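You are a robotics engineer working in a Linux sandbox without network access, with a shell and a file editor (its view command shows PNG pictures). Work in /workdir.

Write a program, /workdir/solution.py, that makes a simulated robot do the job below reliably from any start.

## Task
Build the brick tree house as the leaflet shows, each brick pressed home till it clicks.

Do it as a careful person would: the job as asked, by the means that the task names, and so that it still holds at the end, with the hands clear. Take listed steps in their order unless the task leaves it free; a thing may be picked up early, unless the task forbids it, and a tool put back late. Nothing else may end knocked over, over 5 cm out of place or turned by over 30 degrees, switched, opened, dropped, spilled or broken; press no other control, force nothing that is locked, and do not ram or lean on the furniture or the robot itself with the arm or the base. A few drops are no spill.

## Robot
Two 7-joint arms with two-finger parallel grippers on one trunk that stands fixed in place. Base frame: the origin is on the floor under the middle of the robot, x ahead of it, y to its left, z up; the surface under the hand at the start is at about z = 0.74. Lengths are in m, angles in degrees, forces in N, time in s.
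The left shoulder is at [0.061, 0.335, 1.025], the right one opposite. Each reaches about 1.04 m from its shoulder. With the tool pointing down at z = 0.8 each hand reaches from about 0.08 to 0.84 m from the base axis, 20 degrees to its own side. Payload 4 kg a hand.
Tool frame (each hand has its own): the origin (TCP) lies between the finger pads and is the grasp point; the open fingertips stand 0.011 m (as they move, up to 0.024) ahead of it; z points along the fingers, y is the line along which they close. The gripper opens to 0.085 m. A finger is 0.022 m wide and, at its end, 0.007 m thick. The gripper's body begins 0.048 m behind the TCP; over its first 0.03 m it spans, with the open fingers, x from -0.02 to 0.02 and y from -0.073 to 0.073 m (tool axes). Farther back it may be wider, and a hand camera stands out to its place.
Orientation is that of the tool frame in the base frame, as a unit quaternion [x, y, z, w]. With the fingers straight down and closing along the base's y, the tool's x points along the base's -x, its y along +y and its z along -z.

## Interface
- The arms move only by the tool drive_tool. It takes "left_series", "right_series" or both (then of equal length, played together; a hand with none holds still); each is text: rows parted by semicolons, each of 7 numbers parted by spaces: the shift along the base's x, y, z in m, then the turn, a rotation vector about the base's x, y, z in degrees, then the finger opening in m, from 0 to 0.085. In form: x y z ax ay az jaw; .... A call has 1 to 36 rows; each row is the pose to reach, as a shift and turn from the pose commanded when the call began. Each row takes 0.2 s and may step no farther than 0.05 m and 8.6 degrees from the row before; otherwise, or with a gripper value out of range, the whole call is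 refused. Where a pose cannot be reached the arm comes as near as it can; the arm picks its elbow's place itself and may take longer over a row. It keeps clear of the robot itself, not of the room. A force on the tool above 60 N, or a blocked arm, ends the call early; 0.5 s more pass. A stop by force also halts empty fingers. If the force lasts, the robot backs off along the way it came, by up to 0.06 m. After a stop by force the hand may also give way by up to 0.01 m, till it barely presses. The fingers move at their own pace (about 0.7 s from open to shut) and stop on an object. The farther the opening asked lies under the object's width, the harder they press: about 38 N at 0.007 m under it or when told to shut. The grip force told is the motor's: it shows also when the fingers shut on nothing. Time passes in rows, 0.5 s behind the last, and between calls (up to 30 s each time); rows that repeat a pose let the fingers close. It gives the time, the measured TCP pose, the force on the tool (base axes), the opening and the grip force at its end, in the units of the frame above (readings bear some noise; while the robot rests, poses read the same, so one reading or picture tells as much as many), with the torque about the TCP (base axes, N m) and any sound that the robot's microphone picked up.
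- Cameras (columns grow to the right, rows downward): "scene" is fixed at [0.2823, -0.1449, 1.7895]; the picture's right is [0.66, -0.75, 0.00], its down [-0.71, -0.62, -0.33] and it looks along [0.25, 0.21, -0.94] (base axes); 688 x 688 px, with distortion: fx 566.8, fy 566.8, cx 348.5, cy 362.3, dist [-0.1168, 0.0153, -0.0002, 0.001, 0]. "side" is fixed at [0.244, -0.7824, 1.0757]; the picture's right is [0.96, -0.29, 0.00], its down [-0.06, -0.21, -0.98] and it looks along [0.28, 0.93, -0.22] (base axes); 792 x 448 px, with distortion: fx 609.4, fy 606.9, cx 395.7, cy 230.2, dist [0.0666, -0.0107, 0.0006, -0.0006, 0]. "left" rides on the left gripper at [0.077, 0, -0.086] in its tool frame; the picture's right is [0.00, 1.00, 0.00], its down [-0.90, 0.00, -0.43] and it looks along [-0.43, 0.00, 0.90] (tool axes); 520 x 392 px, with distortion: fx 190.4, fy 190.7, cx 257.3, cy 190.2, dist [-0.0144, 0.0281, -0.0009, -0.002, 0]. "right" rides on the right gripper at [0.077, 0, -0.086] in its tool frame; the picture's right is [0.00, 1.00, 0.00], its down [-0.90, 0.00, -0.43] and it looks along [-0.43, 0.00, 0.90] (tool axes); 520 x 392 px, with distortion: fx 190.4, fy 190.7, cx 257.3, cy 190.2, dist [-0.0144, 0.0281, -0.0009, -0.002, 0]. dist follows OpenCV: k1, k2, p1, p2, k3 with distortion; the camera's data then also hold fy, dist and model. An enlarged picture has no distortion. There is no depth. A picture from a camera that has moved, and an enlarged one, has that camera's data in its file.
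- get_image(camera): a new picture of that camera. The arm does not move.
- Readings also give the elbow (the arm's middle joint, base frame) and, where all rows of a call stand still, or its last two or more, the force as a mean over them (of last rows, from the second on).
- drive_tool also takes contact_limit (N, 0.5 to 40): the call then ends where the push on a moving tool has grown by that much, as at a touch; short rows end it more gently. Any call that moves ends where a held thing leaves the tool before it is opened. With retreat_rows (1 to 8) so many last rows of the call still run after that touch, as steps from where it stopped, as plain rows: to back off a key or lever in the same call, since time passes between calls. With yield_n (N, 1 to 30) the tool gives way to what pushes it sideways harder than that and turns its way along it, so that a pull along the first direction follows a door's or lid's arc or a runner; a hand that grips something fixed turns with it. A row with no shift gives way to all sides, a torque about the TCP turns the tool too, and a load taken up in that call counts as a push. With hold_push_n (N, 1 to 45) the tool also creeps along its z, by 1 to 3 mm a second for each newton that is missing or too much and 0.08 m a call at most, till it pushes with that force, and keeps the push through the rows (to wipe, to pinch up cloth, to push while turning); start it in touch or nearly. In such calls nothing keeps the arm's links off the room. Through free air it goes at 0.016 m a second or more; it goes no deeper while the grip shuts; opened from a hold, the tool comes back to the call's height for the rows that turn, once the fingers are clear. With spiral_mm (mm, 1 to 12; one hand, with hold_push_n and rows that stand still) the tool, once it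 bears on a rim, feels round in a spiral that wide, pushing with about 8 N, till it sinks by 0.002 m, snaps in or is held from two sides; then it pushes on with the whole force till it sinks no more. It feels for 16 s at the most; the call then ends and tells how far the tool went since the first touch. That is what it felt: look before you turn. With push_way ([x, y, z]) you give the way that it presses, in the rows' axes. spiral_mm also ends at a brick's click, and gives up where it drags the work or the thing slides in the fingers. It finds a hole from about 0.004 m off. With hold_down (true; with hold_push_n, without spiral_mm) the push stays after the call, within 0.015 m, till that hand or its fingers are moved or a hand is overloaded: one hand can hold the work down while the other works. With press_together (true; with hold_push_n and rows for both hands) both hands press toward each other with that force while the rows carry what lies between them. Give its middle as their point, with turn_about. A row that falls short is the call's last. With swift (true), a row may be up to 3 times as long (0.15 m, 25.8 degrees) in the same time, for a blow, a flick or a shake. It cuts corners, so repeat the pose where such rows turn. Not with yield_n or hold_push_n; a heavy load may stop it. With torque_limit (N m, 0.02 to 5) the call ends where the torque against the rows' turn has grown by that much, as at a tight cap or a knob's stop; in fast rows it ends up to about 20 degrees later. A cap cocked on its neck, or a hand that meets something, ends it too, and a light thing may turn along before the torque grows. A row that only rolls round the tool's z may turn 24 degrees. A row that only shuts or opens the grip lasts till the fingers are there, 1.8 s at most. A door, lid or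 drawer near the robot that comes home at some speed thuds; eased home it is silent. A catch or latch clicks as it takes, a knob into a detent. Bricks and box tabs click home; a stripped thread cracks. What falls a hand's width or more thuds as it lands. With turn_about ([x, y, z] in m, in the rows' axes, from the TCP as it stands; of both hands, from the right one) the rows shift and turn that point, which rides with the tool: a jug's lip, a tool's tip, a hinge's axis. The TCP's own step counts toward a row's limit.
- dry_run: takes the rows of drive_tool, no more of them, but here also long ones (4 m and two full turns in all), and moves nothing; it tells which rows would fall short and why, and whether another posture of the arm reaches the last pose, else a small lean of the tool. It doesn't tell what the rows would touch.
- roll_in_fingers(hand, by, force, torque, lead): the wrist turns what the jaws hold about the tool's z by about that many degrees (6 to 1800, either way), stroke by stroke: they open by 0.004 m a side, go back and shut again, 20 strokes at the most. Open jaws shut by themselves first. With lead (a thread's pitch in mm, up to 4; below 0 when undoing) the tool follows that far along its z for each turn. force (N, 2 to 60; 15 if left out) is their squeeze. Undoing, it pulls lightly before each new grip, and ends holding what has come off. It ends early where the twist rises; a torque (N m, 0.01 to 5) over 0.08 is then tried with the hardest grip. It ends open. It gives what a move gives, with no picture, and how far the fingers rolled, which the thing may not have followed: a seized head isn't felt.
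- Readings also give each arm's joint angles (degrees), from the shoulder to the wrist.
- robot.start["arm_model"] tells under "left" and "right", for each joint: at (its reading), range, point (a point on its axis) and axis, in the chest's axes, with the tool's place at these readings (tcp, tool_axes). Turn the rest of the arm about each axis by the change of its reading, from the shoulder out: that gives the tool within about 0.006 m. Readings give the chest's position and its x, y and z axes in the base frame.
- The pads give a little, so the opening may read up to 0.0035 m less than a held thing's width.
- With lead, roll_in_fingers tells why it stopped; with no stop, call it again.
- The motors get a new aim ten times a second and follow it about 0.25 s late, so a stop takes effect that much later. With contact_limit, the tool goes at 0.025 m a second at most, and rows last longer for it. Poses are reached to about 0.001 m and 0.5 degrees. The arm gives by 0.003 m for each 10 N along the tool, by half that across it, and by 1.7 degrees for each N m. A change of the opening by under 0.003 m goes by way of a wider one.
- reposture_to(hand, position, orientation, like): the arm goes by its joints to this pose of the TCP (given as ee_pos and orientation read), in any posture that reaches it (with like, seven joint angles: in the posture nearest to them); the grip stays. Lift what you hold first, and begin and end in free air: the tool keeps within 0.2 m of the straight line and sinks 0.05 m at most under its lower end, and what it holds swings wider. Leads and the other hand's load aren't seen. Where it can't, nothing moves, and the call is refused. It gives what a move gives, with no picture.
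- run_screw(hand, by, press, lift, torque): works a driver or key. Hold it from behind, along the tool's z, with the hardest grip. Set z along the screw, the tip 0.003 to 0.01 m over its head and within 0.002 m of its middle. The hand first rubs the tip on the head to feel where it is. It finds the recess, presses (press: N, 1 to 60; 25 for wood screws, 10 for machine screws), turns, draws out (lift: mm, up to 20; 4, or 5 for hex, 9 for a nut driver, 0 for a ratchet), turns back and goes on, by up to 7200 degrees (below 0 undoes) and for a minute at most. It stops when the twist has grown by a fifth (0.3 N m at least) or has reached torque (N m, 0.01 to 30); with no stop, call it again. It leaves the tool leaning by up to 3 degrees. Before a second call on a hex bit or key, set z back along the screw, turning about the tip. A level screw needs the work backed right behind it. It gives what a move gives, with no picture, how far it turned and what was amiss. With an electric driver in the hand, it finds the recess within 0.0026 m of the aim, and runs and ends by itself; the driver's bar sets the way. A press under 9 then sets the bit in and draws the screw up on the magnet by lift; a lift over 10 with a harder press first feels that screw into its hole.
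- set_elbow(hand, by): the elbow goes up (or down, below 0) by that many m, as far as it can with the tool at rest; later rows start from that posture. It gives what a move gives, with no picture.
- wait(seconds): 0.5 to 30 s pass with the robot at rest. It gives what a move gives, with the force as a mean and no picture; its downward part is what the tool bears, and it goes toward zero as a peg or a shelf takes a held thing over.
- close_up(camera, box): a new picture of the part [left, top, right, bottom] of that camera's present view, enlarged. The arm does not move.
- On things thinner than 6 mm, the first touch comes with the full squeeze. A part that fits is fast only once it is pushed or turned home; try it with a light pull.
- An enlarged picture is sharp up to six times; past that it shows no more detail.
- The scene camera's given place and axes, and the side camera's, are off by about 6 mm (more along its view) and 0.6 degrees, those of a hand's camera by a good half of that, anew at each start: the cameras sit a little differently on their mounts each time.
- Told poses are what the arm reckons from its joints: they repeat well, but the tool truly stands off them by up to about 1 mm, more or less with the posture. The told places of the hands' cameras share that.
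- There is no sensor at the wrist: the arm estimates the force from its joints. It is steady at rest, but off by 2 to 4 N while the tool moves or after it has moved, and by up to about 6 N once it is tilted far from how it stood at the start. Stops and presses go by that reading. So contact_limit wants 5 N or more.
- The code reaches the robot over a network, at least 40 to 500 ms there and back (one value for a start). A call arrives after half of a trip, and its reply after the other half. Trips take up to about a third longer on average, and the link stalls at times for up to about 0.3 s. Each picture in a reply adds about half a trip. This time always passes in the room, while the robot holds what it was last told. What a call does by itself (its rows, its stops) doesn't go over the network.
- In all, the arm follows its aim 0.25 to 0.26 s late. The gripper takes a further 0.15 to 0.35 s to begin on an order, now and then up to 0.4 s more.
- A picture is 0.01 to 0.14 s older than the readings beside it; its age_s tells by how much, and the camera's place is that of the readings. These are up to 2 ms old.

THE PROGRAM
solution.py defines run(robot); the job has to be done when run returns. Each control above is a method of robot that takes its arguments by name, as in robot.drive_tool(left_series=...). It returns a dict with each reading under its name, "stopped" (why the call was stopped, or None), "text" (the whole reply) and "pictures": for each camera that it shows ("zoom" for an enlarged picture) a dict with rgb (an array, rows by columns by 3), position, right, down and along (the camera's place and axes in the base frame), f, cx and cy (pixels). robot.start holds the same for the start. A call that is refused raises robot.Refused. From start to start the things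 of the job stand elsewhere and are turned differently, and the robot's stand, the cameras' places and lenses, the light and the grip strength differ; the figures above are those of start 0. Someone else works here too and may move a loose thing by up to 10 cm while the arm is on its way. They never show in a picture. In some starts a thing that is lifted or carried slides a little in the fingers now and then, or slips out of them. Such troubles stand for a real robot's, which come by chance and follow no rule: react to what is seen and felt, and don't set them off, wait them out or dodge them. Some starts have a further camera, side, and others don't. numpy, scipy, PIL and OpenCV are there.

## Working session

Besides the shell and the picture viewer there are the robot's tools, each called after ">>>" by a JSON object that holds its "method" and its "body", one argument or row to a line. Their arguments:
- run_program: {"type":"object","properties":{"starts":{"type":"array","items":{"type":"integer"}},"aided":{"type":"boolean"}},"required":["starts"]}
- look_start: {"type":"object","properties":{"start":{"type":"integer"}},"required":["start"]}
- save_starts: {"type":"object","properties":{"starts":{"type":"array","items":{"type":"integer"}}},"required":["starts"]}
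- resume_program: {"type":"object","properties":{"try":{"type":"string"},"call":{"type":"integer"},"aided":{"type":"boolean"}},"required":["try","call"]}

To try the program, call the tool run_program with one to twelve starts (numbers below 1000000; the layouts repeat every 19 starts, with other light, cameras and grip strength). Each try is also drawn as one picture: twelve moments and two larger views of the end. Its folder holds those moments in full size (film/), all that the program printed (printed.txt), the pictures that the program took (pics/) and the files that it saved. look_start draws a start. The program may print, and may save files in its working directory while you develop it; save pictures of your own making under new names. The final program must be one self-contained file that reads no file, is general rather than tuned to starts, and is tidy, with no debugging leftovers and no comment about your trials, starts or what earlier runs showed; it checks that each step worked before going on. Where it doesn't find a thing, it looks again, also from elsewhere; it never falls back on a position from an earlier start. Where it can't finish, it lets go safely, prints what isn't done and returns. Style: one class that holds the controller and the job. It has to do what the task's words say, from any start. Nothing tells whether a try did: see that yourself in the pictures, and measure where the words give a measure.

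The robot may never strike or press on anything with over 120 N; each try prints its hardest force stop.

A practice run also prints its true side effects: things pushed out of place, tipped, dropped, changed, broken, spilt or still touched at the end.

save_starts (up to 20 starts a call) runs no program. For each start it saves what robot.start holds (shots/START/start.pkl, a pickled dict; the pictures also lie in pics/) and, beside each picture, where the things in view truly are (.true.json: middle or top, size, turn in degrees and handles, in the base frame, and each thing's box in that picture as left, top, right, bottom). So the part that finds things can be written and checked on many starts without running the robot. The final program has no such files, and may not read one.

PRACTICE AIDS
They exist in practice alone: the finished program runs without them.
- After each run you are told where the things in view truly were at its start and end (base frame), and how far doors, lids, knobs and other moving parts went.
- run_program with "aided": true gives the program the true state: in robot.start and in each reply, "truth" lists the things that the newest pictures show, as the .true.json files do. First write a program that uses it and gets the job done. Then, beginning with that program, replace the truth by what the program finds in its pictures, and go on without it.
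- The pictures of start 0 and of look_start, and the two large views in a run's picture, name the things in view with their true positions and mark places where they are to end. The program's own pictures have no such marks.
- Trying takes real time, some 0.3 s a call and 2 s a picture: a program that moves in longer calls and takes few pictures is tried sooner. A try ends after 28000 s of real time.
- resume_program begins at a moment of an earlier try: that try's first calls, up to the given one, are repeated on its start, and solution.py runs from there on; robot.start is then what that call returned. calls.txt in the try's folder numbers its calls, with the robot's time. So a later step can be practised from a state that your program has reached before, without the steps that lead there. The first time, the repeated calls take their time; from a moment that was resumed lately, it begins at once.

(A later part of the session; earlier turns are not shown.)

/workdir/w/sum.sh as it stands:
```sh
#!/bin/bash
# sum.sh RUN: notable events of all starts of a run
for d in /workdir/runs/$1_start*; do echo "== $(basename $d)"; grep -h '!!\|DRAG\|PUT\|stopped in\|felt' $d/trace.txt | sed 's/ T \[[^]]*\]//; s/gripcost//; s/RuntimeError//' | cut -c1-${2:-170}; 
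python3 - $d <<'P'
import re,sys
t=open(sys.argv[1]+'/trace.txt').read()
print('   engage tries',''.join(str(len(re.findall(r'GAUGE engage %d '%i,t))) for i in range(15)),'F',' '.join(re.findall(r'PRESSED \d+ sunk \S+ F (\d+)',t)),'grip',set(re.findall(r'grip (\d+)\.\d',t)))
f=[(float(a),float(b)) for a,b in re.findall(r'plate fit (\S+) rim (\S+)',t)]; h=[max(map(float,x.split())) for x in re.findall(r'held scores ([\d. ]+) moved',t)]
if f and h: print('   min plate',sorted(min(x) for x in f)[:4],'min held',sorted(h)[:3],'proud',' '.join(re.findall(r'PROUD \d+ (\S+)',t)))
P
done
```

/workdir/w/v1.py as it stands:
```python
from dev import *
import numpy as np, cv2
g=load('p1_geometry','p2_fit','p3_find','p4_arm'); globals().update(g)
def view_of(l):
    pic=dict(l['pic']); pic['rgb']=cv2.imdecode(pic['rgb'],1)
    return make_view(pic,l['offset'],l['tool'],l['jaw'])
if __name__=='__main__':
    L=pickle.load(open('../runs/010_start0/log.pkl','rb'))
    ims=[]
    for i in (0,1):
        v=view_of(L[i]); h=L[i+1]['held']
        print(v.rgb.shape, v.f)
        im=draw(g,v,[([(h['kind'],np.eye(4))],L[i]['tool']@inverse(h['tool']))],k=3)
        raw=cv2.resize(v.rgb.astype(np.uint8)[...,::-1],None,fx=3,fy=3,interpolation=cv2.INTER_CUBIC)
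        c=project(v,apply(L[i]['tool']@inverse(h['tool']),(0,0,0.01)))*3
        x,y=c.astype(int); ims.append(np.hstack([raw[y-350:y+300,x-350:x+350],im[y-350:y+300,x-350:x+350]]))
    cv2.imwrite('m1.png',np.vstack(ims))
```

```bash
cd /workdir/w; ./sum.sh 019 260
```

```text
== 019_start22
   89 c42     !! UNWIND right hand would fall short: row 23, 24 (row 23: joint 7 at its end (1 is at the shoulder); short by 0.002 m and 32.0 degrees; another posture of the arm reaches the last pose) [-44.9, 7.7, -17.1, 103.6, 2.4, 68.9, 126.9]
   92 c45   !! calibrate ("the right hand wouldn't get there")
  193 c101    !! UNWIND left hand would fall short: row 23, 24, 25, 26, 27, 28, 29 (row 23: joint 6, 7 at its end (1 is at the shoulder); short by 0.003 m and 51.0 degrees; another posture of the arm reaches the last pose) [-26.1, 6.7, 4.1, 104.4, -0.6, 68.6, 
  196 c104  !! find_plate ("the left hand wouldn't get there")
  295 c158    !! UNWIND left hand would fall short: row 23, 24 (row 23: joint 6, 7 at its end (1 is at the shoulder); short by 0.004 m and 53.0 degrees; another posture of the arm reaches the last pose) [-31.2, 6.8, -1.6, 104.3, 0.2, 68.6, 129.6]
  298 c161  !! find_plate ("the left hand wouldn't get there")
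  433 c242  DRAG base plate@[652 236 746] tilt1 yaw104 m0.60 [6.9 0.2 0. ]
  441 c246     drive drag left to [652.1 235.7 761.2] err [-0.1 -0.1 24.2] 0.1deg F [1.2, -0.7, 0.0] w 0.0 J  stopped in row 9 (left hand): the force on the tool changed by as much as was asked; the commanded pose now li []
  486 c278  DRAG base plate@[659 235 746] tilt1 yaw102 m0.60 [-0.2  1.   0. ]
  494 c282     drive drag left to [659.1 234.9 760.6] err [-0.6 -0.5 24.8] 0.2deg F [1.1, 0.6, 1.5] w 0.0 J  stopped in row 8 (left hand): the force on the tool changed by as much as was asked; the commanded pose now li []
  534 c313  DRAG base plate@[660 235 746] tilt1 yaw102 m0.60 [-0.8  1.5  0. ]
  540 c317     drive drag left to [659.8 234.4 761.1] err [ 0.3 -0.2 24.2] 0.3deg F [-0.7, 0.6, 2.6] w 0.0 J  stopped in row 8 (left hand): the force on the tool changed by as much as was asked; the commanded pose now li []
  584 c349  DRAG base plate@[659 235 745] tilt1 yaw102 m0.60 [0.2 1.1 0. ]
  590 c353     drive drag left to [658.8 234.8 760.5] err [ 0.  -0.5 24.8] 0.3deg F [-1.0, -0.4, 1.5] w 0.0 J  stopped in row 8 (left hand): the force on the tool changed by as much as was asked; the commanded pose now li []
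  642 c388  DRAG base plate@[659 236 746] tilt0 yaw102 m0.60 [0.1 0.2 0. ]
  658 c394     drive drag right to [622.9 199.4 759.1] err [ 0.2  0.3 26. ] 0.5deg F [-1.6, -0.2, 0.5] w 0.0 J  stopped in row 8 (right hand): the force on the tool changed by as much as was asked; the commanded pose now l []
  729 c441  DRAG base plate@[660 238 746] tilt0 yaw101 m0.60 [-1.  -2.4  0. ]
  744 c447     drive drag right to [623.4 202.5 759.1] err [ 0.2  0.4 26. ] 0.2deg F [-1.7, -0.3, 0.4] w 0.0 J  stopped in row 8 (right hand): the force on the tool changed by as much as was asked; the commanded pose now l []
  777 c465  !! drive ('the brown 2x2 is not between the fingers')
  777 c465    FREE brown 2x2 0.026 [655.6  -1.7 891. ] stopped in row 7 (left hand): the held thing left the tool; the commanded pose is now the measured one None
  845 c509  DRAG base plate@[665 226 746] tilt0 yaw102 m0.60 [-5.9  9.8  0. ]
  863 c516     drive drag right to [628.4 205.9 757.7] err [-0.1  1.  29.3] 0.2deg F [-2.1, -0.3, -0.8] w 0.0 J  stopped in row 7 (right hand): the force on the tool changed by as much as was asked; the commanded pose now l []
  914 c533  !! find_plate ('the base plate is not in sight')
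  929 c535  DRAG base plate@[663 235 746] tilt0 yaw102 m0.60 [-3.7  0.9  0. ]
  942 c541     drive drag right to [626.4 214.7 757.7] err [ 1.  -0.3 25. ] 0.1deg F [-2.6, 0.9, 2.1] w 0.0 J  stopped in row 8 (right hand): the force on the tool changed by as much as was asked; the commanded pose now l []
  996 c560  !! find_plate ('the base plate is not in sight')
 1007 c562  DRAG base plate@[662 236 746] tilt0 yaw102 m0.60 [-3.2  0.5  0. ]
 1020 c568     drive drag right to [625.8 215.1 757.7] err [ 0.7 -0.8 24.9] 0.2deg F [-1.3, 1.4, 0.3] w 0.0 J  stopped in row 8 (right hand): the force on the tool changed by as much as was asked; the commanded pose now l []
 1070 c585  !! find_plate ('the base plate is not in sight')
 1082 c587  DRAG base plate@[663 236 746] tilt0 yaw102 m0.60 [-4.  -0.2  0. ]
 1099 c594     drive drag right to [626.6 215.8 757.7] err [ 0.6 -1.2 25. ] 0.1deg F [-1.8, 1.4, 1.1] w 0.0 J  stopped in row 8 (right hand): the force on the tool changed by as much as was asked; the commanded pose now l []
 1151 c611  !! find_plate ('the base plate is not in sight')
 1162 c613  DRAG base plate@[662 237 746] tilt0 yaw102 m0.60 [-3.3 -0.5  0. ]
 1177 c619     drive drag right to [625.9 216.1 757.7] err [-0.   0.2 27.9] 0.1deg F [-2.2, 1.3, -0.5] w 0.0 J  stopped in row 7 (right hand): the force on the tool changed by as much as was asked; the commanded pose now l []
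 1231 c636  !! find_plate ('the base plate is not in sight')
   engage tries 111124100000000 F 10 18 10 17 21 26 16 grip {'17', '20', '18'}
   min plate [0.45, 0.48, 0.55, 0.55] min held [0.53, 0.62, 0.64] proud 0.23 0.63 -0.31 2.31 0.96 -0.33 -0.43
== 019_start23
    3 c3      !! UNWIND right hand would fall short: row 23 (row 23: joint 6, 7 at its end (1 is at the shoulder); short by 0.003 m and 109.0 degrees; another posture of the arm reaches the last pose) [-2.7, 32.4, -40.7, 76.7, 20.8, 78.4, 142.4]
   80 c44     !! UNWIND right hand would fall short: row 23, 24 (row 23: joint 7 at its end (1 is at the shoulder); short by 0.002 m and 37.0 degrees; another posture of the arm reaches the last pose) [-1.2, 7.0, 32.3, 105.0, -4.0, 69.0, 134.9]
   83 c47   !! calibrate ("the right hand wouldn't get there")
  194 c110  TAKE red 2x4@[670 154 761] tilt0 yaw113 m0.82 left lean 0  0.0 cost 0.7 open 0.048 PUT red 2x4@[617 328 761] tilt0 yaw160 m0.60
  210 c120  DRAG base plate@[516 202 755] tilt0 yaw146 m0.60 [65.6  5.6 -0. ]
  216 c124     drive drag left to [516.3 202.3 769.7] err [-0.8  0.3 15.6] 0.3deg F [-0.3, 0.7, 2.7] w 0.0 J  stopped in row 11 (left hand): the force on the tool changed by as much as was asked; the commanded pose now l []
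  257 c156  DRAG base plate@[577 212 751] tilt0 yaw146 m0.60 [ 4.5 -4.   0. ]
  264 c160     drive drag left to [577.4 212.  765.7] err [ 0.1 -0.1 19.8] 0.3deg F [-1.9, 1.2, 4.7] w 0.0 J  stopped in row 10 (left hand): the force on the tool changed by as much as was asked; the commanded pose now l []
  516 c349  DRAG base plate@[584 208 751] tilt1 yaw147 m0.60 [-1.8  0.3  0. ]
  529 c355     drive drag right to [556.7 180.3 764.2] err [ 0.2  0.5 23.4] 0.2deg F [-0.1, -1.6, 1.6] w 0.0 J  stopped in row 9 (right hand): the force on the tool changed by as much as was asked; the commanded pose now l []
  577 c373  !! find_plate ('the base plate is not in sight')
  588 c375  DRAG base plate@[584 209 751] tilt1 yaw147 m0.60 [-2.4 -0.8  0. ]
  600 c381     drive drag right to [557.3 181.4 764.2] err [-0.2 -0.6 23.2] 0.4deg F [-0.2, -1.1, 1.9] w 0.0 J  stopped in row 8 (right hand): the force on the tool changed by as much as was asked; the commanded pose now l []
  647 c398  !! find_plate ('the base plate is not in sight')
  656 c400  DRAG base plate@[585 209 751] tilt1 yaw147 m0.60 [-2.6 -0.7  0. ]
  669 c406     drive drag right to [557.5 181.3 764.2] err [ 0.2  0.3 23.2] 0.4deg F [-0.3, -1.8, 2.2] w 0.0 J  stopped in row 9 (right hand): the force on the tool changed by as much as was asked; the commanded pose now l []
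  712 c423  !! find_plate ('the base plate is not in sight')
  722 c425  DRAG base plate@[584 209 751] tilt1 yaw147 m0.60 [-2.2 -0.9  0. ]
  740 c432     drive drag right to [557.1 181.5 764.2] err [ 0.6  0.3 23.3] 0.3deg F [-0.4, -2.1, 0.9] w 0.0 J  stopped in row 8 (right hand): the force on the tool changed by as much as was asked; the commanded pose now l []
  783 c450  !! find_plate ('the base plate is not in sight')
  792 c452  DRAG base plate@[585 210 751] tilt1 yaw147 m0.60 [-3.3 -1.7  0. ]
  810 c459     drive drag right to [558.2 182.3 764.2] err [ 0.9  0.1 23. ] 0.3deg F [-0.4, -2.5, 1.7] w 0.0 J  stopped in row 9 (right hand): the force on the tool changed by as much as was asked; the commanded pose now l []
  852 c476  !! find_plate ('the base plate is not in sight')
   engage tries 222122210000000 F 19 27 13 14 24 29 16 17 grip {'29', '28', '25', '24'}
   min plate [0.55, 0.59, 0.61, 0.61] min held [0.69, 0.7, 0.7] proud 0.13 0.21 0.86 0.46 0.78 0.40 -0.37 0.73
== 019_start24
   82 c43     !! UNWIND right hand would fall short: row 23 (row 23: joint 7 at its end (1 is at the shoulder); short by 0.002 m and 27.0 degrees; another posture of the arm reaches the last pose) [-55.4, 8.7, -29.5, 103.3, 4.7, 69.1, 124.4]
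   84 c46   !! calibrate ("the right hand wouldn't get there")
  169 c102    !! UNWIND left hand would fall short: row 23, 24, 25 (row 23: joint 7 at its end (1 is at the shoulder); short by 0.004 m and 69.0 degrees; another posture of the arm reaches the last pose) [-23.9, 6.9, 6.8, 104.1, -1.1, 69.0, 130.9]
  204 c110  TAKE brown 2x2@[558 222 761] tilt0 yaw32 m0.84 left lean 0  0.0 cost 0.6 open 0.048 PUT brown 2x2@[612 357 761] tilt0 yaw40 m0.60
  219 c120  DRAG base plate@[723 248 754] tilt0 yaw8 m0.60 [-69.8 -10.7  -0. ]
  225 c124     drive drag left to [722.8 248.4 769.5] err [ 0.2 -0.2 16. ] 0.3deg F [-0.8, 0.2, 0.2] w 0.0 J  stopped in row 12 (left hand): the force on the tool changed by as much as was asked; the commanded pose now l []
  486 c350  TAKE brown 2x2@[453 304 755] tilt23 yaw56 m0.73 left lean 1  0.0 cost 1.4 open 0.048 PUT brown 2x2@[612 357 761] tilt0 yaw80 m0.60
  648 c483  TAKE green 2x2@[783 -77 761] tilt0 yaw27 m0.77 right lean 15  0.0 cost 1.0 open 0.048 PUT green 2x2@[615  -3 761] tilt0 yaw40 m0.60
   engage tries 111121311111111 F 11 9 8 9 21 26 22 21 9 15 16 9 17 24 12 grip {'20', '21', '24'}
   min plate [0.58, 0.59, 0.59, 0.59] min held [0.63, 0.65, 0.68] proud 0.51 0.25 1.66 0.37 -0.20 0.49 -0.18 -0.27 0.75 0.53 -0.28 -0.92 0.47 0.82 1.44
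== 019_start25
    3 c3      !! UNWIND right hand would fall short: row 23 (row 23: joint 6, 7 at its end (1 is at the shoulder); short by 0.002 m and 109.0 degrees; another posture of the arm reaches the last pose) [0.0, 33.7, -39.9, 75.0, 21.3, 78.5, 141.0]
   78 c44     !! UNWIND right hand would fall short: row 24, 25 (row 24: joint 7 at its end (1 is at the shoulder); short by 0.003 m and 35.0 degrees; another posture of the arm reaches the last pose) [-1.7, 7.0, 31.6, 105.0, -3.9, 69.0, 134.2]
   81 c47   !! calibrate ("the right hand wouldn't get there")
  163 c103    !! UNWIND left hand would fall short: row 23, 24, 25, 26 (row 23: joint 6, 7 at its end (1 is at the shoulder); short by 0.002 m and 34.0 degrees; another posture of the arm reaches the last pose) [-35.5, 7.2, -6.7, 103.9, 1.2, 68.9, 128.3]
  166 c106  !! find_plate ("the left hand wouldn't get there")
  360 c258  TAKE orange 2x8@[717 -34 754] tilt0 yaw79 m0.79 right lean 7  0.2 cost 1.2 open 0.048 PUT orange 2x8@[541 -20 754] tilt0 yaw60 m0.60
  405 c290    PRESSED 4 sunk 6.7 F 19 grip 19.6 !! NO CLICK
  409 c295    !! TAMP
  593 c450  TAKE blue slope@[795 102 761] tilt0 yaw-120 m0.74 left lean 15  1.2 cost 2.5 open 0.048 PUT blue slope@[661 100 761] tilt0 yaw-140 m0.60
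  722 c560    PRESSED 14 sunk 9.9 F 38 grip 22.6 !! NO CLICK
  726 c565    !! TAMP
   engage tries 211111111111141 F 13 14 12 13 19 31 27 14 11 11 12 16 13 13 21 38 12 grip {'20', '22', '19', '18'}
   min plate [0.64, 0.65, 0.66, 0.66] min held [0.7, 0.7, 0.72] proud 0.45 0.23 0.68 1.56 0.99 -0.27 0.22 -0.22 0.40 1.07 -0.52 0.23 1.10 -0.44 -0.50 -0.71 -0.86
== 019_start26
  104 c54     !! UNWIND left hand would fall short: row 23, 24, 25, 26, 27, 28 (row 23: joint 6, 7 at its end (1 is at the shoulder); short by 0.003 m and 55.0 degrees; another posture of the arm reaches the last pose) [-25.7, 6.8, 4.6, 104.3, -0.6, 68.7, 130.
  106 c57   !! find_plate ("the left hand wouldn't get there")
  194 c112    !! UNWIND left hand would fall short: row 23 (row 23: joint 7 at its end (1 is at the shoulder); short by 0.004 m and 62.0 degrees; another posture of the arm reaches the last pose) [-26.0, 7.2, 4.2, 103.8, -0.5, 69.4, 130.3]
  219 c129     !! GAUGE none
  378 c256  TAKE red 2x4@[ 685 -150  761] tilt0 yaw105 m0.85 right lean 0  0.0 cost 0.8 open 0.048 PUT red 2x4@[547  53 761] tilt0 yaw80 m0.60
  422 c283     drive set_down left to [570.5 114.4 778.6] err [-0.3 -0.4  2.5] 0.2deg F [-0.7, -0.8, 3.0] w 0.0316 J  stopped in row 8 (left hand): the force on the tool changed by as much as was asked; the commanded pose now li []
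  441 c297     !! GAUGE none
  443 c301    !! UNWIND left hand would fall short: row 24, 25, 26, 27, 28, 29, 30, 31, 32, 33 (row 24: joint 6, 7 at its end (1 is at the shoulder); short by 0.002 m and 78.0 degrees; another posture of the arm reaches the  [23.2, 53.6, 25.6, 41.1, -20.8, 88.
  468 c307    !! UNWIND left hand would fall short: row 24, 25, 26, 27, 28, 29, 30, 31, 32, 33 (row 24: joint 7 at its end (1 is at the shoulder); short by 0.002 m and 107.0 degrees; another posture of the arm reaches the la [0.1, 36.3, -14.5, 53.5, 9.1, 80.9,
  483 c314     drive set_down left to [582.1 517.6 779.3] err [-0.3  0.   8. ] 0.4deg F [-0.5, 0.1, 2.1] w 0.0316 J  stopped in row 8 (left hand): the force on the tool changed by as much as was asked; the commanded pose now li []
  527 c345     !! GAUGE none
  530 c349    !! UNWIND left hand would fall short: row 24, 25, 26, 27, 28, 29, 30, 31, 32, 33 (row 24: joint 6, 7 at its end (1 is at the shoulder); short by 0.003 m and 79.0 degrees; another posture of the arm reaches the  [27.9, 55.5, 40.9, 41.5, -32.6, 90.
  564 c358     drive set_down left to [664.4 378.4 778.4] err [ 0.1  0.6 10.2] 0.7deg F [0.1, 0.8, 1.0] w 0.0316 J  stopped in row 8 (left hand): the force on the tool changed by as much as was asked; the commanded pose now li []
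  590 c375     drive set_down left to [566.6 117.4 778.8] err [ 0.7 -0.4  3. ] 0.6deg F [-0.1, 0.4, 2.1] w 0.0316 J  stopped in row 8 (left hand): the force on the tool changed by as much as was asked; the commanded pose now li []
   engage tries 111210000000000 F 16 17 15 12 24 grip {'24', '23', '25'}
   min plate [0.17, 0.27, 0.44, 0.57] min held [0.65, 0.66, 0.67] proud -0.41 -0.20 -0.72 0.47 0.86
== 019_start27
   74 c42     !! UNWIND right hand would fall short: row 24, 25 (row 24: joint 6, 7 at its end (1 is at the shoulder); short by 0.002 m and 25.0 degrees; another posture of the arm reaches the last pose) [-75.7, 13.6, -55.8, 102.6, 11.8, 70.3, 116.4]
   76 c45   !! calibrate ("the right hand wouldn't get there")
  163 c99     !! UNWIND right hand would fall short: row 23, 24, 25, 26, 27, 28 (row 23: joint 7 at its end (1 is at the shoulder); short by 0.001 m and 75.0 degrees; another posture of the arm reaches the last pose) [2.6, 41.7, -23.7, 93.0, 21.0, 49.5, 91.8]
  170 c102  !! calibrate ("the right hand wouldn't get there")
  253 c156    !! UNWIND right hand would fall short: row 23 (row 23: joint 7 at its end (1 is at the shoulder); short by 0.001 m and 81.0 degrees; another posture of the arm reaches the last pose) [4.1, 41.5, -21.1, 92.5, 18.1, 49.5, 94.1]
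< truncated lines 113-118 >
... !! UNWIND right hand would fall short: row 23, 24 (row 23: joint 7 at its end (1 is at the shoulder); short by 0.004 m and 68.0 degrees; another posture of the arm reaches the last pose) [-41.9, 7.7, -13.8, 103.6, 1.9, 69.1, 127.4]
  713 c508  TAKE blue slope@[ 723 -277  761] tilt0 yaw-50 m0.85 right lean 7  0.0 cost 1.8 open 0.048 PUT blue slope@[ 539 -106  761] tilt0 yaw40 m0.60
   engage tries 211111111111411 F 13 16 12 10 21 23 22 14 11 10 16 16 12 16 25 12 grip {'20', '19', '22', '18'}
   min plate [0.53, 0.54, 0.55, 0.57] min held [0.63, 0.64, 0.69] proud 0.81 0.75 1.56 1.60 1.15 0.68 -0.81 0.78 -0.86 0.83 0.97 -0.68 -0.93 1.00 1.47 1.53
== 019_start30
   82 c42     !! UNWIND right hand would fall short: row 23, 24, 25 (row 23: joint 7 at its end (1 is at the shoulder); short by 0.003 m and 37.0 degrees; another posture of the arm reaches the last pose) [-54.7, 8.8, -28.6, 103.2, 4.3, 69.2, 125.0]
   85 c45   !! calibrate ("the right hand wouldn't get there")
  182 c101    !! UNWIND left hand would fall short: row 25, 26, 27 (row 25: joint 7 at its end (1 is at the shoulder); short by 0.004 m and 43.0 degrees; another posture of the arm reaches the last pose) [-27.4, 7.0, 3.0, 104.1, -0.7, 68.8, 130.5]
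  185 c104  !! find_plate ("the left hand wouldn't get there")
  288 c163  TAKE yellow 2x2@[579  78 761] tilt0 yaw74 m0.77 left lean 0  0.0 cost 0.6 open 0.048 PUT yellow 2x2@[636 352 761] tilt0 yaw80 m0.60
  308 c176  TAKE blue slope@[560 189 761] tilt0 yaw-21 m0.76 left lean 0  0.0 cost 0.6 open 0.048 PUT blue slope@[695 412 761] tilt0 yaw-20 m0.60
  326 c186  DRAG base plate@[723  96 755] tilt0 yaw161 m0.60 [-94.9  55.4  -0. ]
  333 c190     drive drag left to [722.6  96.  769.7] err [-0.2 -0.  15.4] 0.5deg F [-0.5, -1.1, 3.3] w 0.0 J  stopped in row 12 (left hand): the force on the tool changed by as much as was asked; the commanded pose now l []
  704 c468  TAKE blue slope@[ 580 -230  761] tilt0 yaw62 m0.79 right lean 0  0.0 cost 0.6 open 0.048 PUT blue slope@[579 -29 761] tilt0 yaw60 m0.60
   engage tries 111112211121111 F 13 13 16 12 25 36 14 18 17 13 12 28 26 32 13 grip {'33', '32', '34'}
   min plate [0.56, 0.6, 0.61, 0.61] min held [0.63, 0.66, 0.68] proud 0.23 0.49 0.92 0.68 0.39 0.37 -0.67 0.43 0.59 0.43 0.52 0.54 0.48 0.10 -0.74
== 019_start33
   80 c42     !! UNWIND right hand would fall short: row 24, 25 (row 24: joint 7 at its end (1 is at the shoulder); short by 0.003 m and 29.0 degrees; another posture of the arm reaches the last pose) [-67.8, 10.7, -44.7, 103.1, 8.1, 69.3, 120.5]
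   83 c45   !! calibrate ("the right hand wouldn't get there")
  181 c106  DRAG base plate@[527  83 755] tilt0 yaw6 m0.60 [58.1  8.2 -0. ]
  190 c110     drive drag left to [526.7  82.7 769.8] err [-0.1 -0.2 16.2] 0.3deg F [-0.9, 0.3, 0.5] w 0.0 J  stopped in row 11 (left hand): the force on the tool changed by as much as was asked; the commanded pose now l []
  257 c163  DRAG base plate@[588  93 750] tilt0 yaw6 m0.60 [-3.4 -2.4  0. ]
  264 c167     drive drag left to [588.2  93.3 765.2] err [ 0.5 -0.2 20.5] 0.3deg F [-2.0, -0.4, 2.0] w 0.0 J  stopped in row 10 (left hand): the force on the tool changed by as much as was asked; the commanded pose now l []
  331 c220  DRAG base plate@[584  91 750] tilt0 yaw5 m0.60 [ 0.4 -0.5  0. ]
  337 c224     drive drag left to [584.4  91.4 765.2] err [ 0.3  0.2 20.7] 0.3deg F [-0.5, -0.4, 2.0] w 0.0 J  stopped in row 10 (left hand): the force on the tool changed by as much as was asked; the commanded pose now l []
  362 c239  !! find_plate ('the base plate is not in sight')
  367 c241  DRAG base plate@[586  91 750] tilt0 yaw5 m0.60 [-1.3  0.1  0. ]
  377 c246     drive drag left to [586.1  90.8 765.2] err [-0.2 -0.2 20.7] 0.2deg F [-1.9, -0.4, 1.5] w 0.0 J  stopped in row 10 (left hand): the force on the tool changed by as much as was asked; the commanded pose now l []
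  411 c262  !! find_plate ('the base plate is not in sight')
  418 c264  DRAG base plate@[587  90 750] tilt0 yaw5 m0.60 [-1.8  0.6  0. ]
  418 c265    !! UNWIND left hand would fall short: row 24, 25 (row 24: joint 7 at its end (1 is at the shoulder); short by 0.004 m and 113.0 degrees; another posture of the arm reaches the last pose) [10.2, 25.1, -23.2, 67.2, 10.7, 79.2, 148.5]
  431 c271     drive drag left to [586.6  90.3 765.2] err [ 0.4 -0.6 20.8] 0.3deg F [0.6, 0.0, 0.8] w 0.0 J  stopped in row 10 (left hand): the force on the tool changed by as much as was asked; the commanded pose now l []
  462 c286  !! find_plate ('the base plate is not in sight')
  467 c288  DRAG base plate@[587  90 750] tilt0 yaw5 m0.60 [-2.1  1.1  0. ]
  475 c292     drive drag left to [586.9  89.8 765.2] err [ 0.4  0.2 20.8] 0.2deg F [-0.7, 0.0, 0.8] w 0.0 J  stopped in row 10 (left hand): the force on the tool changed by as much as was asked; the commanded pose now l []
  504 c307  !! find_plate ('the base plate is not in sight')
  508 c309  DRAG base plate@[587  90 750] tilt0 yaw5 m0.60 [-2.   0.8  0. ]
  516 c313     drive drag left to [586.8  90.1 765.2] err [-0.5 -0.3 20.7] 0.3deg F [-0.6, -0.5, 1.6] w 0.0 J  stopped in row 10 (left hand): the force on the tool changed by as much as was asked; the commanded pose now l []
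  575 c354  DRAG base plate@[582  93 750] tilt0 yaw4 m0.60 [ 3.1 -1.9  0. ]
  590 c360     drive drag right to [536.2  48.9 763.5] err [ 0.5 -0.3 22.2] 0.7deg F [2.1, 1.3, 0.2] w 0.0 J  stopped in row 10 (right hand): the force on the tool changed by as much as was asked; the commanded pose now  []
  599 c366    !! UNWIND left hand would fall short: row 23 (row 23: joint 6, 7 at its end (1 is at the shoulder); short by 0.003 m and 36.0 degrees; another posture of the arm reaches the last pose) [-39.1, 7.2, -10.7, 103.9, 1.6, 68.8, 128.0]
  601 c369  !! find_plate ("the left hand wouldn't get there")
  604 c371  DRAG base plate@[584  93 750] tilt0 yaw4 m0.60 [ 0.5 -2.3  0. ]
  620 c378     drive drag right to [622.1  55.9 763.9] err [ 0.5  0.7 21. ] 0.4deg F [2.9, 1.4, 0.0] w 0.0 J  stopped in row 10 (right hand): the force on the tool changed by as much as was asked; the commanded pose now  []
  667 c397  !! find_plate ('the base plate is not in sight')
  676 c399  DRAG base plate@[585  94 750] tilt0 yaw4 m0.60 [-0.1 -3.1  0. ]
  697 c407     drive drag right to [622.6  56.7 763.9] err [ 1.4 -0.3 20. ] 0.4deg F [1.7, 1.6, 1.2] w 0.0 J  stopped in row 10 (right hand): the force on the tool changed by as much as was asked; the commanded pose now  []
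  743 c425  !! find_plate ('the base plate is not in sight')
  750 c427  DRAG base plate@[586  94 750] tilt0 yaw4 m0.60 [-1.3 -2.9  0. ]
  770 c434     drive drag right to [623.8  56.5 763.9] err [ 1.1 -0.3 20.6] 0.3deg F [0.1, 0.3, -0.5] w 0.0 J  stopped in row 10 (right hand): the force on the tool changed by as much as was asked; the commanded pose now  []
  817 c452  !! find_plate ('the base plate is not in sight')
  826 c454  DRAG base plate@[586  93 750] tilt0 yaw4 m0.60 [-1.2 -1.7  0. ]
  845 c461     drive drag right to [623.7  55.3 763.9] err [ 1.  -0.1 20.5] 0.3deg F [1.2, 0.6, 0.1] w 0.0 J  stopped in row 10 (right hand): the force on the tool changed by as much as was asked; the commanded pose now  []
  892 c480  !! find_plate ('the base plate is not in sight')
   engage tries 122140000000000 F 11 10 12 12 26 grip {'24', '23'}
   min plate [0.43, 0.43, 0.43, 0.43] min held [0.61, 0.63, 0.63] proud -0.25 0.29 0.87 -0.40 1.33
== 019_start34
   70 c42     !! UNWIND right hand would fall short: row 24, 25, 26, 27 (row 24: joint 6, 7 at its end (1 is at the shoulder); short by 0.002 m and 39.0 degrees; another posture of the arm reaches the last pose) [-84.0, 17.8, -69.0, 102.8, 17.5, 71.2, 110.2]
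   72 c45   !! calibrate ("the right hand wouldn't get there")
  157 c102    !! UNWIND left hand would fall short: row 23, 24 (row 23: joint 6, 7 at its end (1 is at the shoulder); short by 0.002 m and 23.0 degrees; another posture of the arm reaches the last pose) [-20.6, 7.0, 10.5, 104.1, -1.5, 69.3, 131.5]
  159 c105  !! find_plate ("the left hand wouldn't get there")
  247 c162  DRAG base plate@[526  94 755] tilt0 yaw133 m0.60 [60.4 -4.3 -0. ]
  254 c166     drive drag left to [525.5  94.3 769.8] err [ 0.4 -0.2 16.2] 0.4deg F [-0.1, 1.0, 1.2] w 0.0 J  stopped in row 11 (left hand): the force on the tool changed by as much as was asked; the commanded pose now l []
  402 c293  TAKE red 2x4@[ 820 -114  761] tilt0 yaw68 m0.74 right lean 23  1.0 cost 3.5 open 0.080 PUT red 2x4@[ 701 -250  761] tilt0 yaw160 m0.60
  436 c314     !! GAUGE none
  453 c323     !! GAUGE none
  476 c333    !! UNWIND right hand would fall short: row 24 (row 24: joint 6, 7 at its end (1 is at the shoulder); short by 0.002 m and 55.0 degrees; another posture of the arm reaches the last pose) [46.2, 58.9, 17.7, 29.3, -15.1, 92.7, -84.4]
  499 c339    !! UNWIND right hand would fall short: row 24 (row 24: joint 7 at its end (1 is at the shoulder); short by 0.002 m and 74.0 degrees; another posture of the arm reaches the last pose) [12.5, 47.8, -57.3, 47.5, 41.5, 89.5, 82.1]
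  517 c344     !! GAUGE none
  534 c353     !! GAUGE none
  558 c363    !! UNWIND right hand would fall short: row 24 (row 24: joint 6, 7 at its end (1 is at the shoulder); short by 0.002 m and 55.0 degrees; another posture of the arm reaches the last pose) [44.3, 60.1, 10.9, 26.4, -9.7, 94.3, -86.3]
  570 c365  !! unwind Refused('it found no way there; nothing moved')
  597 c384     !! GAUGE none
  628 c396  !! find_plate ('the base plate is not in sight')
  656 c413     !! GAUGE none
  684 c425  !! find_plate ('the base plate is not in sight')
  710 c442     !! GAUGE none
  742 c454  !! find_plate ('the base plate is not in sight')
  769 c471     !! GAUGE none
  790 c481    !! UNWIND left hand would fall short: row 25, 26, 27 (row 25: joint 6, 7 at its end (1 is at the shoulder); short by 0.002 m and 24.0 degrees; another posture of the arm reaches the last pose) [20.5, 40.2, -1.6, 66.8, 0.9, 72.8, 65.0]
  802 c484  !! find_plate ("the left hand wouldn't get there")
   engage tries 111110000000000 F 9 13 15 13 28 grip {'32', '39', '33'}
   min plate [0.2, 0.28, 0.29, 0.29] min held [0.58, 0.65, 0.67] proud 0.25 0.65 1.02 1.38 1.03
== 019_start35
    3 c3      !! UNWIND right hand would fall short: row 23 (row 23: joint 6, 7 at its end (1 is at the shoulder); short by 0.003 m and 109.0 degrees; another posture of the arm reaches the last pose) [-2.8, 32.5, -40.8, 77.2, 20.9, 77.8, 142.3]
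   78 c44     !! UNWIND right hand would fall short: row 23, 24 (row 23: joint 7 at its end (1 is at the shoulder); short by 0.003 m and 32.0 degrees; another posture of the arm reaches the last pose) [-2.6, 7.3, 31.3, 104.8, -4.3, 69.3, 135.1]
   82 c47   !! calibrate ("the right hand wouldn't get there")
  170 c103    !! UNWIND left hand would fall short: row 24, 25, 26, 27 (row 24: joint 6, 7 at its end (1 is at the shoulder); short by 0.002 m and 40.0 degrees; another posture of the arm reaches the last pose) [-34.8, 7.1, -5.7, 103.9, 0.9, 68.9, 128.7]
  173 c106  !! find_plate ("the left hand wouldn't get there")
  282 c173  !! find_plate ('the base plate is not in sight')
  393 c239  !! find_plate ('the base plate is not in sight')
  506 c305  !! find_plate ('the base plate is not in sight')
   engage tries 000000000000000 F  grip set()
== 019_start36
    3 c3      !! UNWIND right hand would fall short: row 23 (row 23: joint 6, 7 at its end (1 is at the shoulder); short by 0.005 m and 109.0 degrees; another posture of the arm reaches the last pose) [-41.2, 39.2, -71.0, 83.1, 37.0, 83.5, 150.4]
   75 c44     !! UNWIND right hand would fall short: row 23, 24 (row 23: joint 6, 7 at its end (1 is at the shoulder); short by 0.001 m and 20.0 degrees; another posture of the arm reaches the last pose) [-17.7, 6.9, 13.6, 104.3, -1.7, 69.2, 131.8]
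   78 c47   !! calibrate ("the right hand wouldn't get there")
  161 c103  DRAG base plate@[712  68 755] tilt0 yaw15 m0.60 [-128.1 -121.9   -0. ]
  179 c109     drive drag left to [712.1  67.9 769.7] err [-0.1  0.  14.8] 0.2deg F [-1.1, 0.7, 2.5] w 0.0 J  stopped in row 12 (left hand): the force on the tool changed by as much as was asked; the commanded pose now l []
  377 c273  !! drive ('the brown 2x2 is not between the fingers')
  377 c273    FREE brown 2x2 0.0225 [630.6 -43.2 863.1] stopped in row 9 (right hand): the held thing left the tool; the commanded pose is now the measured one None
  401 c290    !! UNWIND left hand would fall short: row 25 (row 25: joint 7 at its end (1 is at the shoulder); short by 0.005 m and 91.0 degrees; another posture of the arm reaches the last pose) [-39.3, 7.4, -10.9, 103.8, 1.6, 68.8, 128.2]
   engage tries 113111311111411 F 17 12 11 15 24 22 14 16 15 16 21 14 23 25 14 grip {'20', '19', '22', '18'}
   min plate [0.61, 0.62, 0.62, 0.62] min held [0.68, 0.68, 0.68] proud -0.08 -0.25 -0.39 0.39 0.00 0.01 -0.90 0.09 -0.62 -0.62 -0.71 -1.00 -0.26 0.12 -1.16
== 019_start37
   85 c42     !! UNWIND right hand would fall short: row 24, 25 (row 24: joint 7 at its end (1 is at the shoulder); short by 0.001 m and 23.0 degrees; another posture of the arm reaches the last pose) [-30.2, 6.9, -0.9, 104.2, 0.4, 68.8, 129.1]
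   88 c45   !! calibrate ("the right hand wouldn't get there")
  184 c101    !! UNWIND left hand would fall short: row 23, 24, 25, 26, 27, 28, 29 (row 23: joint 6, 7 at its end (1 is at the shoulder); short by 0.004 m and 61.0 degrees; another posture of the arm reaches the last pose) [-32.0, 7.2, -2.9, 103.9, 0.7, 68.9, 
  188 c104  !! find_plate ("the left hand wouldn't get there")
  281 c158    !! UNWIND left hand would fall short: row 24 (row 24: joint 7 at its end (1 is at the shoulder); short by 0.004 m and 62.0 degrees; another posture of the arm reaches the last pose) [-38.8, 7.3, -9.9, 103.7, 1.0, 69.1, 128.6]
  284 c161  !! find_plate ("the left hand wouldn't get there")
  384 c217  DRAG base plate@[705 234 754] tilt0 yaw6 m0.60 [-52.1  -1.7  -0. ]
  392 c221     drive drag left to [705.2 234.3 769.5] err [ 1.4  0.6 17.3] 0.2deg F [-0.4, -0.6, 0.1] w 0.0 J  stopped in row 11 (left hand): the force on the tool changed by as much as was asked; the commanded pose now l []
  541 c333  TAKE orange 2x8@[ 624 -259  754] tilt0 yaw13 m0.78 right lean 8  0.2 cost 1.3 open 0.048 PUT orange 2x8@[588 -46 754] tilt0 yaw20 m0.60
  812 c521  TAKE blue slope@[458 101 755] tilt22 yaw88 m0.73 right lean 22  0.0 cost 1.1 open 0.048 PUT blue slope@[529  -5 761] tilt0 yaw80 m0.60
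  949 c614  TAKE green 2x2@[ 779 -130  761] tilt0 yaw39 m0.77 right lean 7  0.0 cost 1.0 open 0.048 PUT green 2x2@[609  -7 761] tilt0 yaw40 m0.60
   engage tries 312211112112111 F 13 10 17 9 22 24 11 19 15 12 20 19 11 21 17 grip {'22', '23', '26'}
   min plate [0.55, 0.57, 0.57, 0.58] min held [0.68, 0.68, 0.7] proud -0.49 -0.47 -0.52 -0.38 -0.10 0.73 -0.48 0.45 -0.12 -0.60 -0.38 -0.59 0.53 0.31 -1.11
```

```bash
cd /workdir/runs; for s in 22 23 26 33 34 35 24; do echo == $s; grep -h 'offset' 019_start$s/trace.txt; done; echo; sed -n '/c106 /,$p' 019_start35/trace.txt | grep -v 'pic \|fresh' | cut -c1-200 | head -40; grep 'find_plate' 019_start35/trace.txt | head
```

```text
== 22
   80 c38   offset left [ -2.6  -1.4 -10.7]
  167 c86   offset left [-0.  -0.1 -0. ]
  189 c98   offset right [-2.8 -2.6  6.6]
  268 c143  offset left [ -2.5  -1.4 -10.7]
  290 c155  offset right [ 0.1  0.  -0. ]
  368 c200  offset left [-0.1 -0.1  0. ]
  390 c212  offset right [-2.8 -2.7  6.5]
== 23
   71 c40   offset left [-0.2 -2.5 -5.6]
  151 c88   offset left [ 0.1  0.1 -0. ]
  173 c100  offset right [ 2.7 -1.6  3.3]
== 26
   75 c38   offset left [-4.8 -0.4  2.1]
   99 c51   offset right [ 1.1 -2.4  2.7]
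  168 c96   offset left [-0.   0.1  0.3]
  190 c109  offset right [-0.   0.1  0.1]
== 33
   72 c38   offset left [-1.5  4.2 -3.3]
  150 c86   offset left [ 0.1 -0.1  0.1]
  171 c98   offset right [-1.1 -0.3 -4.3]
== 34
   63 c38   offset left [-1.6 -0.3  0.7]
  134 c86   offset left [-0.1  0.   0.1]
  154 c99   offset right [4.3 3.1 0.1]
  219 c144  offset left [-1.7 -0.2  0.7]
  239 c157  offset right [-0.  -0.1 -0.1]
== 35
   70 c40   offset left [ 1.  -1.4 -1.5]
  146 c88   offset left [ 0.  -0.1  0.1]
  167 c100  offset right [-1.3 -0.7  0.9]
  232 c145  offset left [ 1.  -1.4 -1.7]
  252 c157  offset right [-0.1  0.1  0. ]
  345 c212  offset left [-0.1 -0.1  0.2]
  366 c224  offset right [-1.4 -0.7  0.9]
  459 c278  offset left [ 1.2 -1.3 -1.7]
  480 c290  offset right [-0.   0.1 -0. ]
== 24
   74 c39   offset left [ 0.2 -0.7 -2.3]
  146 c87   offset left [ 0.1 -0.  -0.1]
  165 c99   offset right [ 3.   3.  -6.1]

  173 c106  !! find_plate RuntimeError("the left hand wouldn't get there")
  173 c106    FREE None 0.0851 [ 360.3  500.3 1020.4] None None
  202 c136  board [659.3 199.8 751. ] [0.  0.  0.5] plate base plate@[616 205 754] tilt0 yaw90 m0.52 missing []
  232 c145  offset left [ 1.  -1.4 -1.7]
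  252 c157  offset right [-0.1  0.1  0. ]
  262 c163     plate fit 0.49 rim 0.80 n 2176 moved [ 0. -0.  0.] [ 0.1  0.  -0. ]
  262 c163     plate fit 0.49 rim 0.80 n 2176 moved [ 0. -0.  0.] [ 0.1  0.  -0. ]
  266 c166     plate fit 0.41 rim 0.69 n 2112 moved [-0. -0.  0.] [ 0.1 -0.   0. ]
  266 c166     plate fit 0.41 rim 0.69 n 2112 moved [-0. -0.  0.] [ 0.1 -0.   0. ]
  274 c169     plate fit 0.47 rim 0.75 n 2201 moved [-0.   0.1 -0. ] [-0.2  0.   0. ]
  274 c169     plate fit 0.47 rim 0.75 n 2201 moved [-0.   0.1 -0. ] [-0.2  0.   0. ]
  282 c173     plate fit 0.38 rim 0.61 n 2122 moved [-0. -0.  0.] [ 0. -0.  0.]
  282 c173     plate fit 0.38 rim 0.61 n 2122 moved [-0. -0.  0.] [ 0. -0.  0.]
  282 c173  !! find_plate RuntimeError('the base plate is not in sight')
  282 c173    FREE None 0.0851 [ 650.7  221.5 1068.9] None None
  315 c203  board [661. 198. 751.] [0. 0. 0.] plate base plate@[616 205 754] tilt0 yaw90 m0.52 missing []
  345 c212  offset left [-0.1 -0.1  0.2]
  366 c224  offset right [-1.4 -0.7  0.9]
  375 c230     plate fit 0.50 rim 0.81 n 2176 moved [ 0. -0.  0.] [ 0.1  0.  -0. ]
  375 c230     plate fit 0.50 rim 0.81 n 2176 moved [ 0. -0.  0.] [ 0.1  0.  -0. ]
  379 c233     plate fit 0.40 rim 0.67 n 2115 moved [-0. -0.  0.] [ 0. -0. -0.]
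  379 c233     plate fit 0.40 rim 0.67 n 2115 moved [-0. -0.  0.] [ 0. -0. -0.]
  387 c236     plate fit 0.48 rim 0.76 n 2203 moved [-0.  0. -0.] [-0.1  0.1  0. ]
  387 c236     plate fit 0.48 rim 0.76 n 2203 moved [-0.  0. -0.] [-0.1  0.1  0. ]
  393 c239     plate fit 0.41 rim 0.72 n 2118 moved [ 0.  0. -0.] [-0. -0. -0.]
  393 c239     plate fit 0.41 rim 0.72 n 2118 moved [ 0.  0. -0.] [-0. -0. -0.]
  393 c239  !! find_plate RuntimeError('the base plate is not in sight')
  393 c239    FREE None 0.0851 [ 628.9  237.3 1066.5] None None
  429 c269  board [659.3 199.8 751. ] [0.  0.  0.5] plate base plate@[616 205 754] tilt0 yaw90 m0.52 missing []
  459 c278  offset left [ 1.2 -1.3 -1.7]
  480 c290  offset right [-0.   0.1 -0. ]
  490 c296     plate fit 0.50 rim 0.81 n 2176 moved [ 0. -0.  0.] [ 0.1  0.  -0. ]
  490 c296     plate fit 0.50 rim 0.81 n 2176 moved [ 0. -0.  0.] [ 0.1  0.  -0. ]
  493 c299     plate fit 0.40 rim 0.67 n 2112 moved [-0. -0.  0.] [ 0.1 -0.   0. ]
  493 c299     plate fit 0.40 rim 0.67 n 2112 moved [-0. -0.  0.] [ 0.1 -0.   0. ]
  502 c302     plate fit 0.47 rim 0.76 n 2199 moved [-0.  0. -0.] [-0.1  0.   0. ]
  502 c302     plate fit 0.47 rim 0.76 n 2199 moved [-0.  0. -0.] [-0.1  0.   0. ]
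  506 c305     plate fit 0.40 rim 0.65 n 2117 moved [-0. -0.  0.] [ 0.1 -0.   0. ]
  506 c305     plate fit 0.40 rim 0.65 n 2117 moved [-0. -0.  0.] [ 0.1 -0.   0. ]
  506 c305  !! find_plate RuntimeError('the base plate is not in sight')
  173 c106  !! find_plate RuntimeError("the left hand wouldn't get there")
  262 c163    pic 39 find_plate left [616. 205. 754.] 0.3
  266 c166    pic 40 find_plate left [619. 203. 755.] 0.42
  274 c169    pic 41 find_plate left [619. 202. 755.] 0.3
  282 c173    pic 42 find_plate left [619. 204. 755.] 0.42
  282 c173  !! find_plate RuntimeError('the base plate is not in sight')
  375 c230    pic 57 find_plate left [616. 205. 754.] 0.3
  379 c233    pic 58 find_plate left [617. 202. 754.] 0.42
  387 c236    pic 59 find_plate left [619. 200. 754.] 0.3
  393 c239    pic 60 find_plate left [616. 204. 753.] 0.42
```

```bash
cd /workdir/w; cat v3.py; python3 v3.py ../runs/019_start35 39 40 41 42
```

```text
# v3.py run idx...: pictures with the fitted held part and model drawn in
from v1 import *
L=pickle.load(open('../runs/%s/log.pkl'%sys.argv[1],'rb')); ims=[]
for i in map(int,sys.argv[2:]):
    l=L[i]; v=view_of(l); n=L[min(i+1,len(L)-1)]
    items=[]; bl=[]
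    if l['held']:
        h=l['held']; f=fit(v,[(h['kind'],np.eye(4))],l['tool']@inverse(h['tool']),(0.005,0.002,0.005,1,8,1),COARSE+FINE[-2:],(),0.003)
        items.append(([(h['kind'],np.eye(4))],f.pose)); bl=solids_of([placed(h['kind'],f.pose)])
    if l['plate'] is not None:
        b=l['built']+(l['tag']=='proud')
        p=fit(v,assembly(b),l['plate'],(0.004,0.004,0.003,0.3,0.3,3),COARSE+FINE[-2:],bl,0.004); items.append((assembly(b),p.pose,bl))
    im=draw(g,v,items,k=1.5); cv2.putText(im,'%d %s'%(i,l['tag']),(5,20),0,0.7,(0,0,255),2); ims.append(im)
while len(ims)%2: ims.append(ims[0]*0)
cv2.imwrite('m1.png',np.vstack([np.hstack(ims[i:i+2]) for i in range(0,len(ims),2)]))
```

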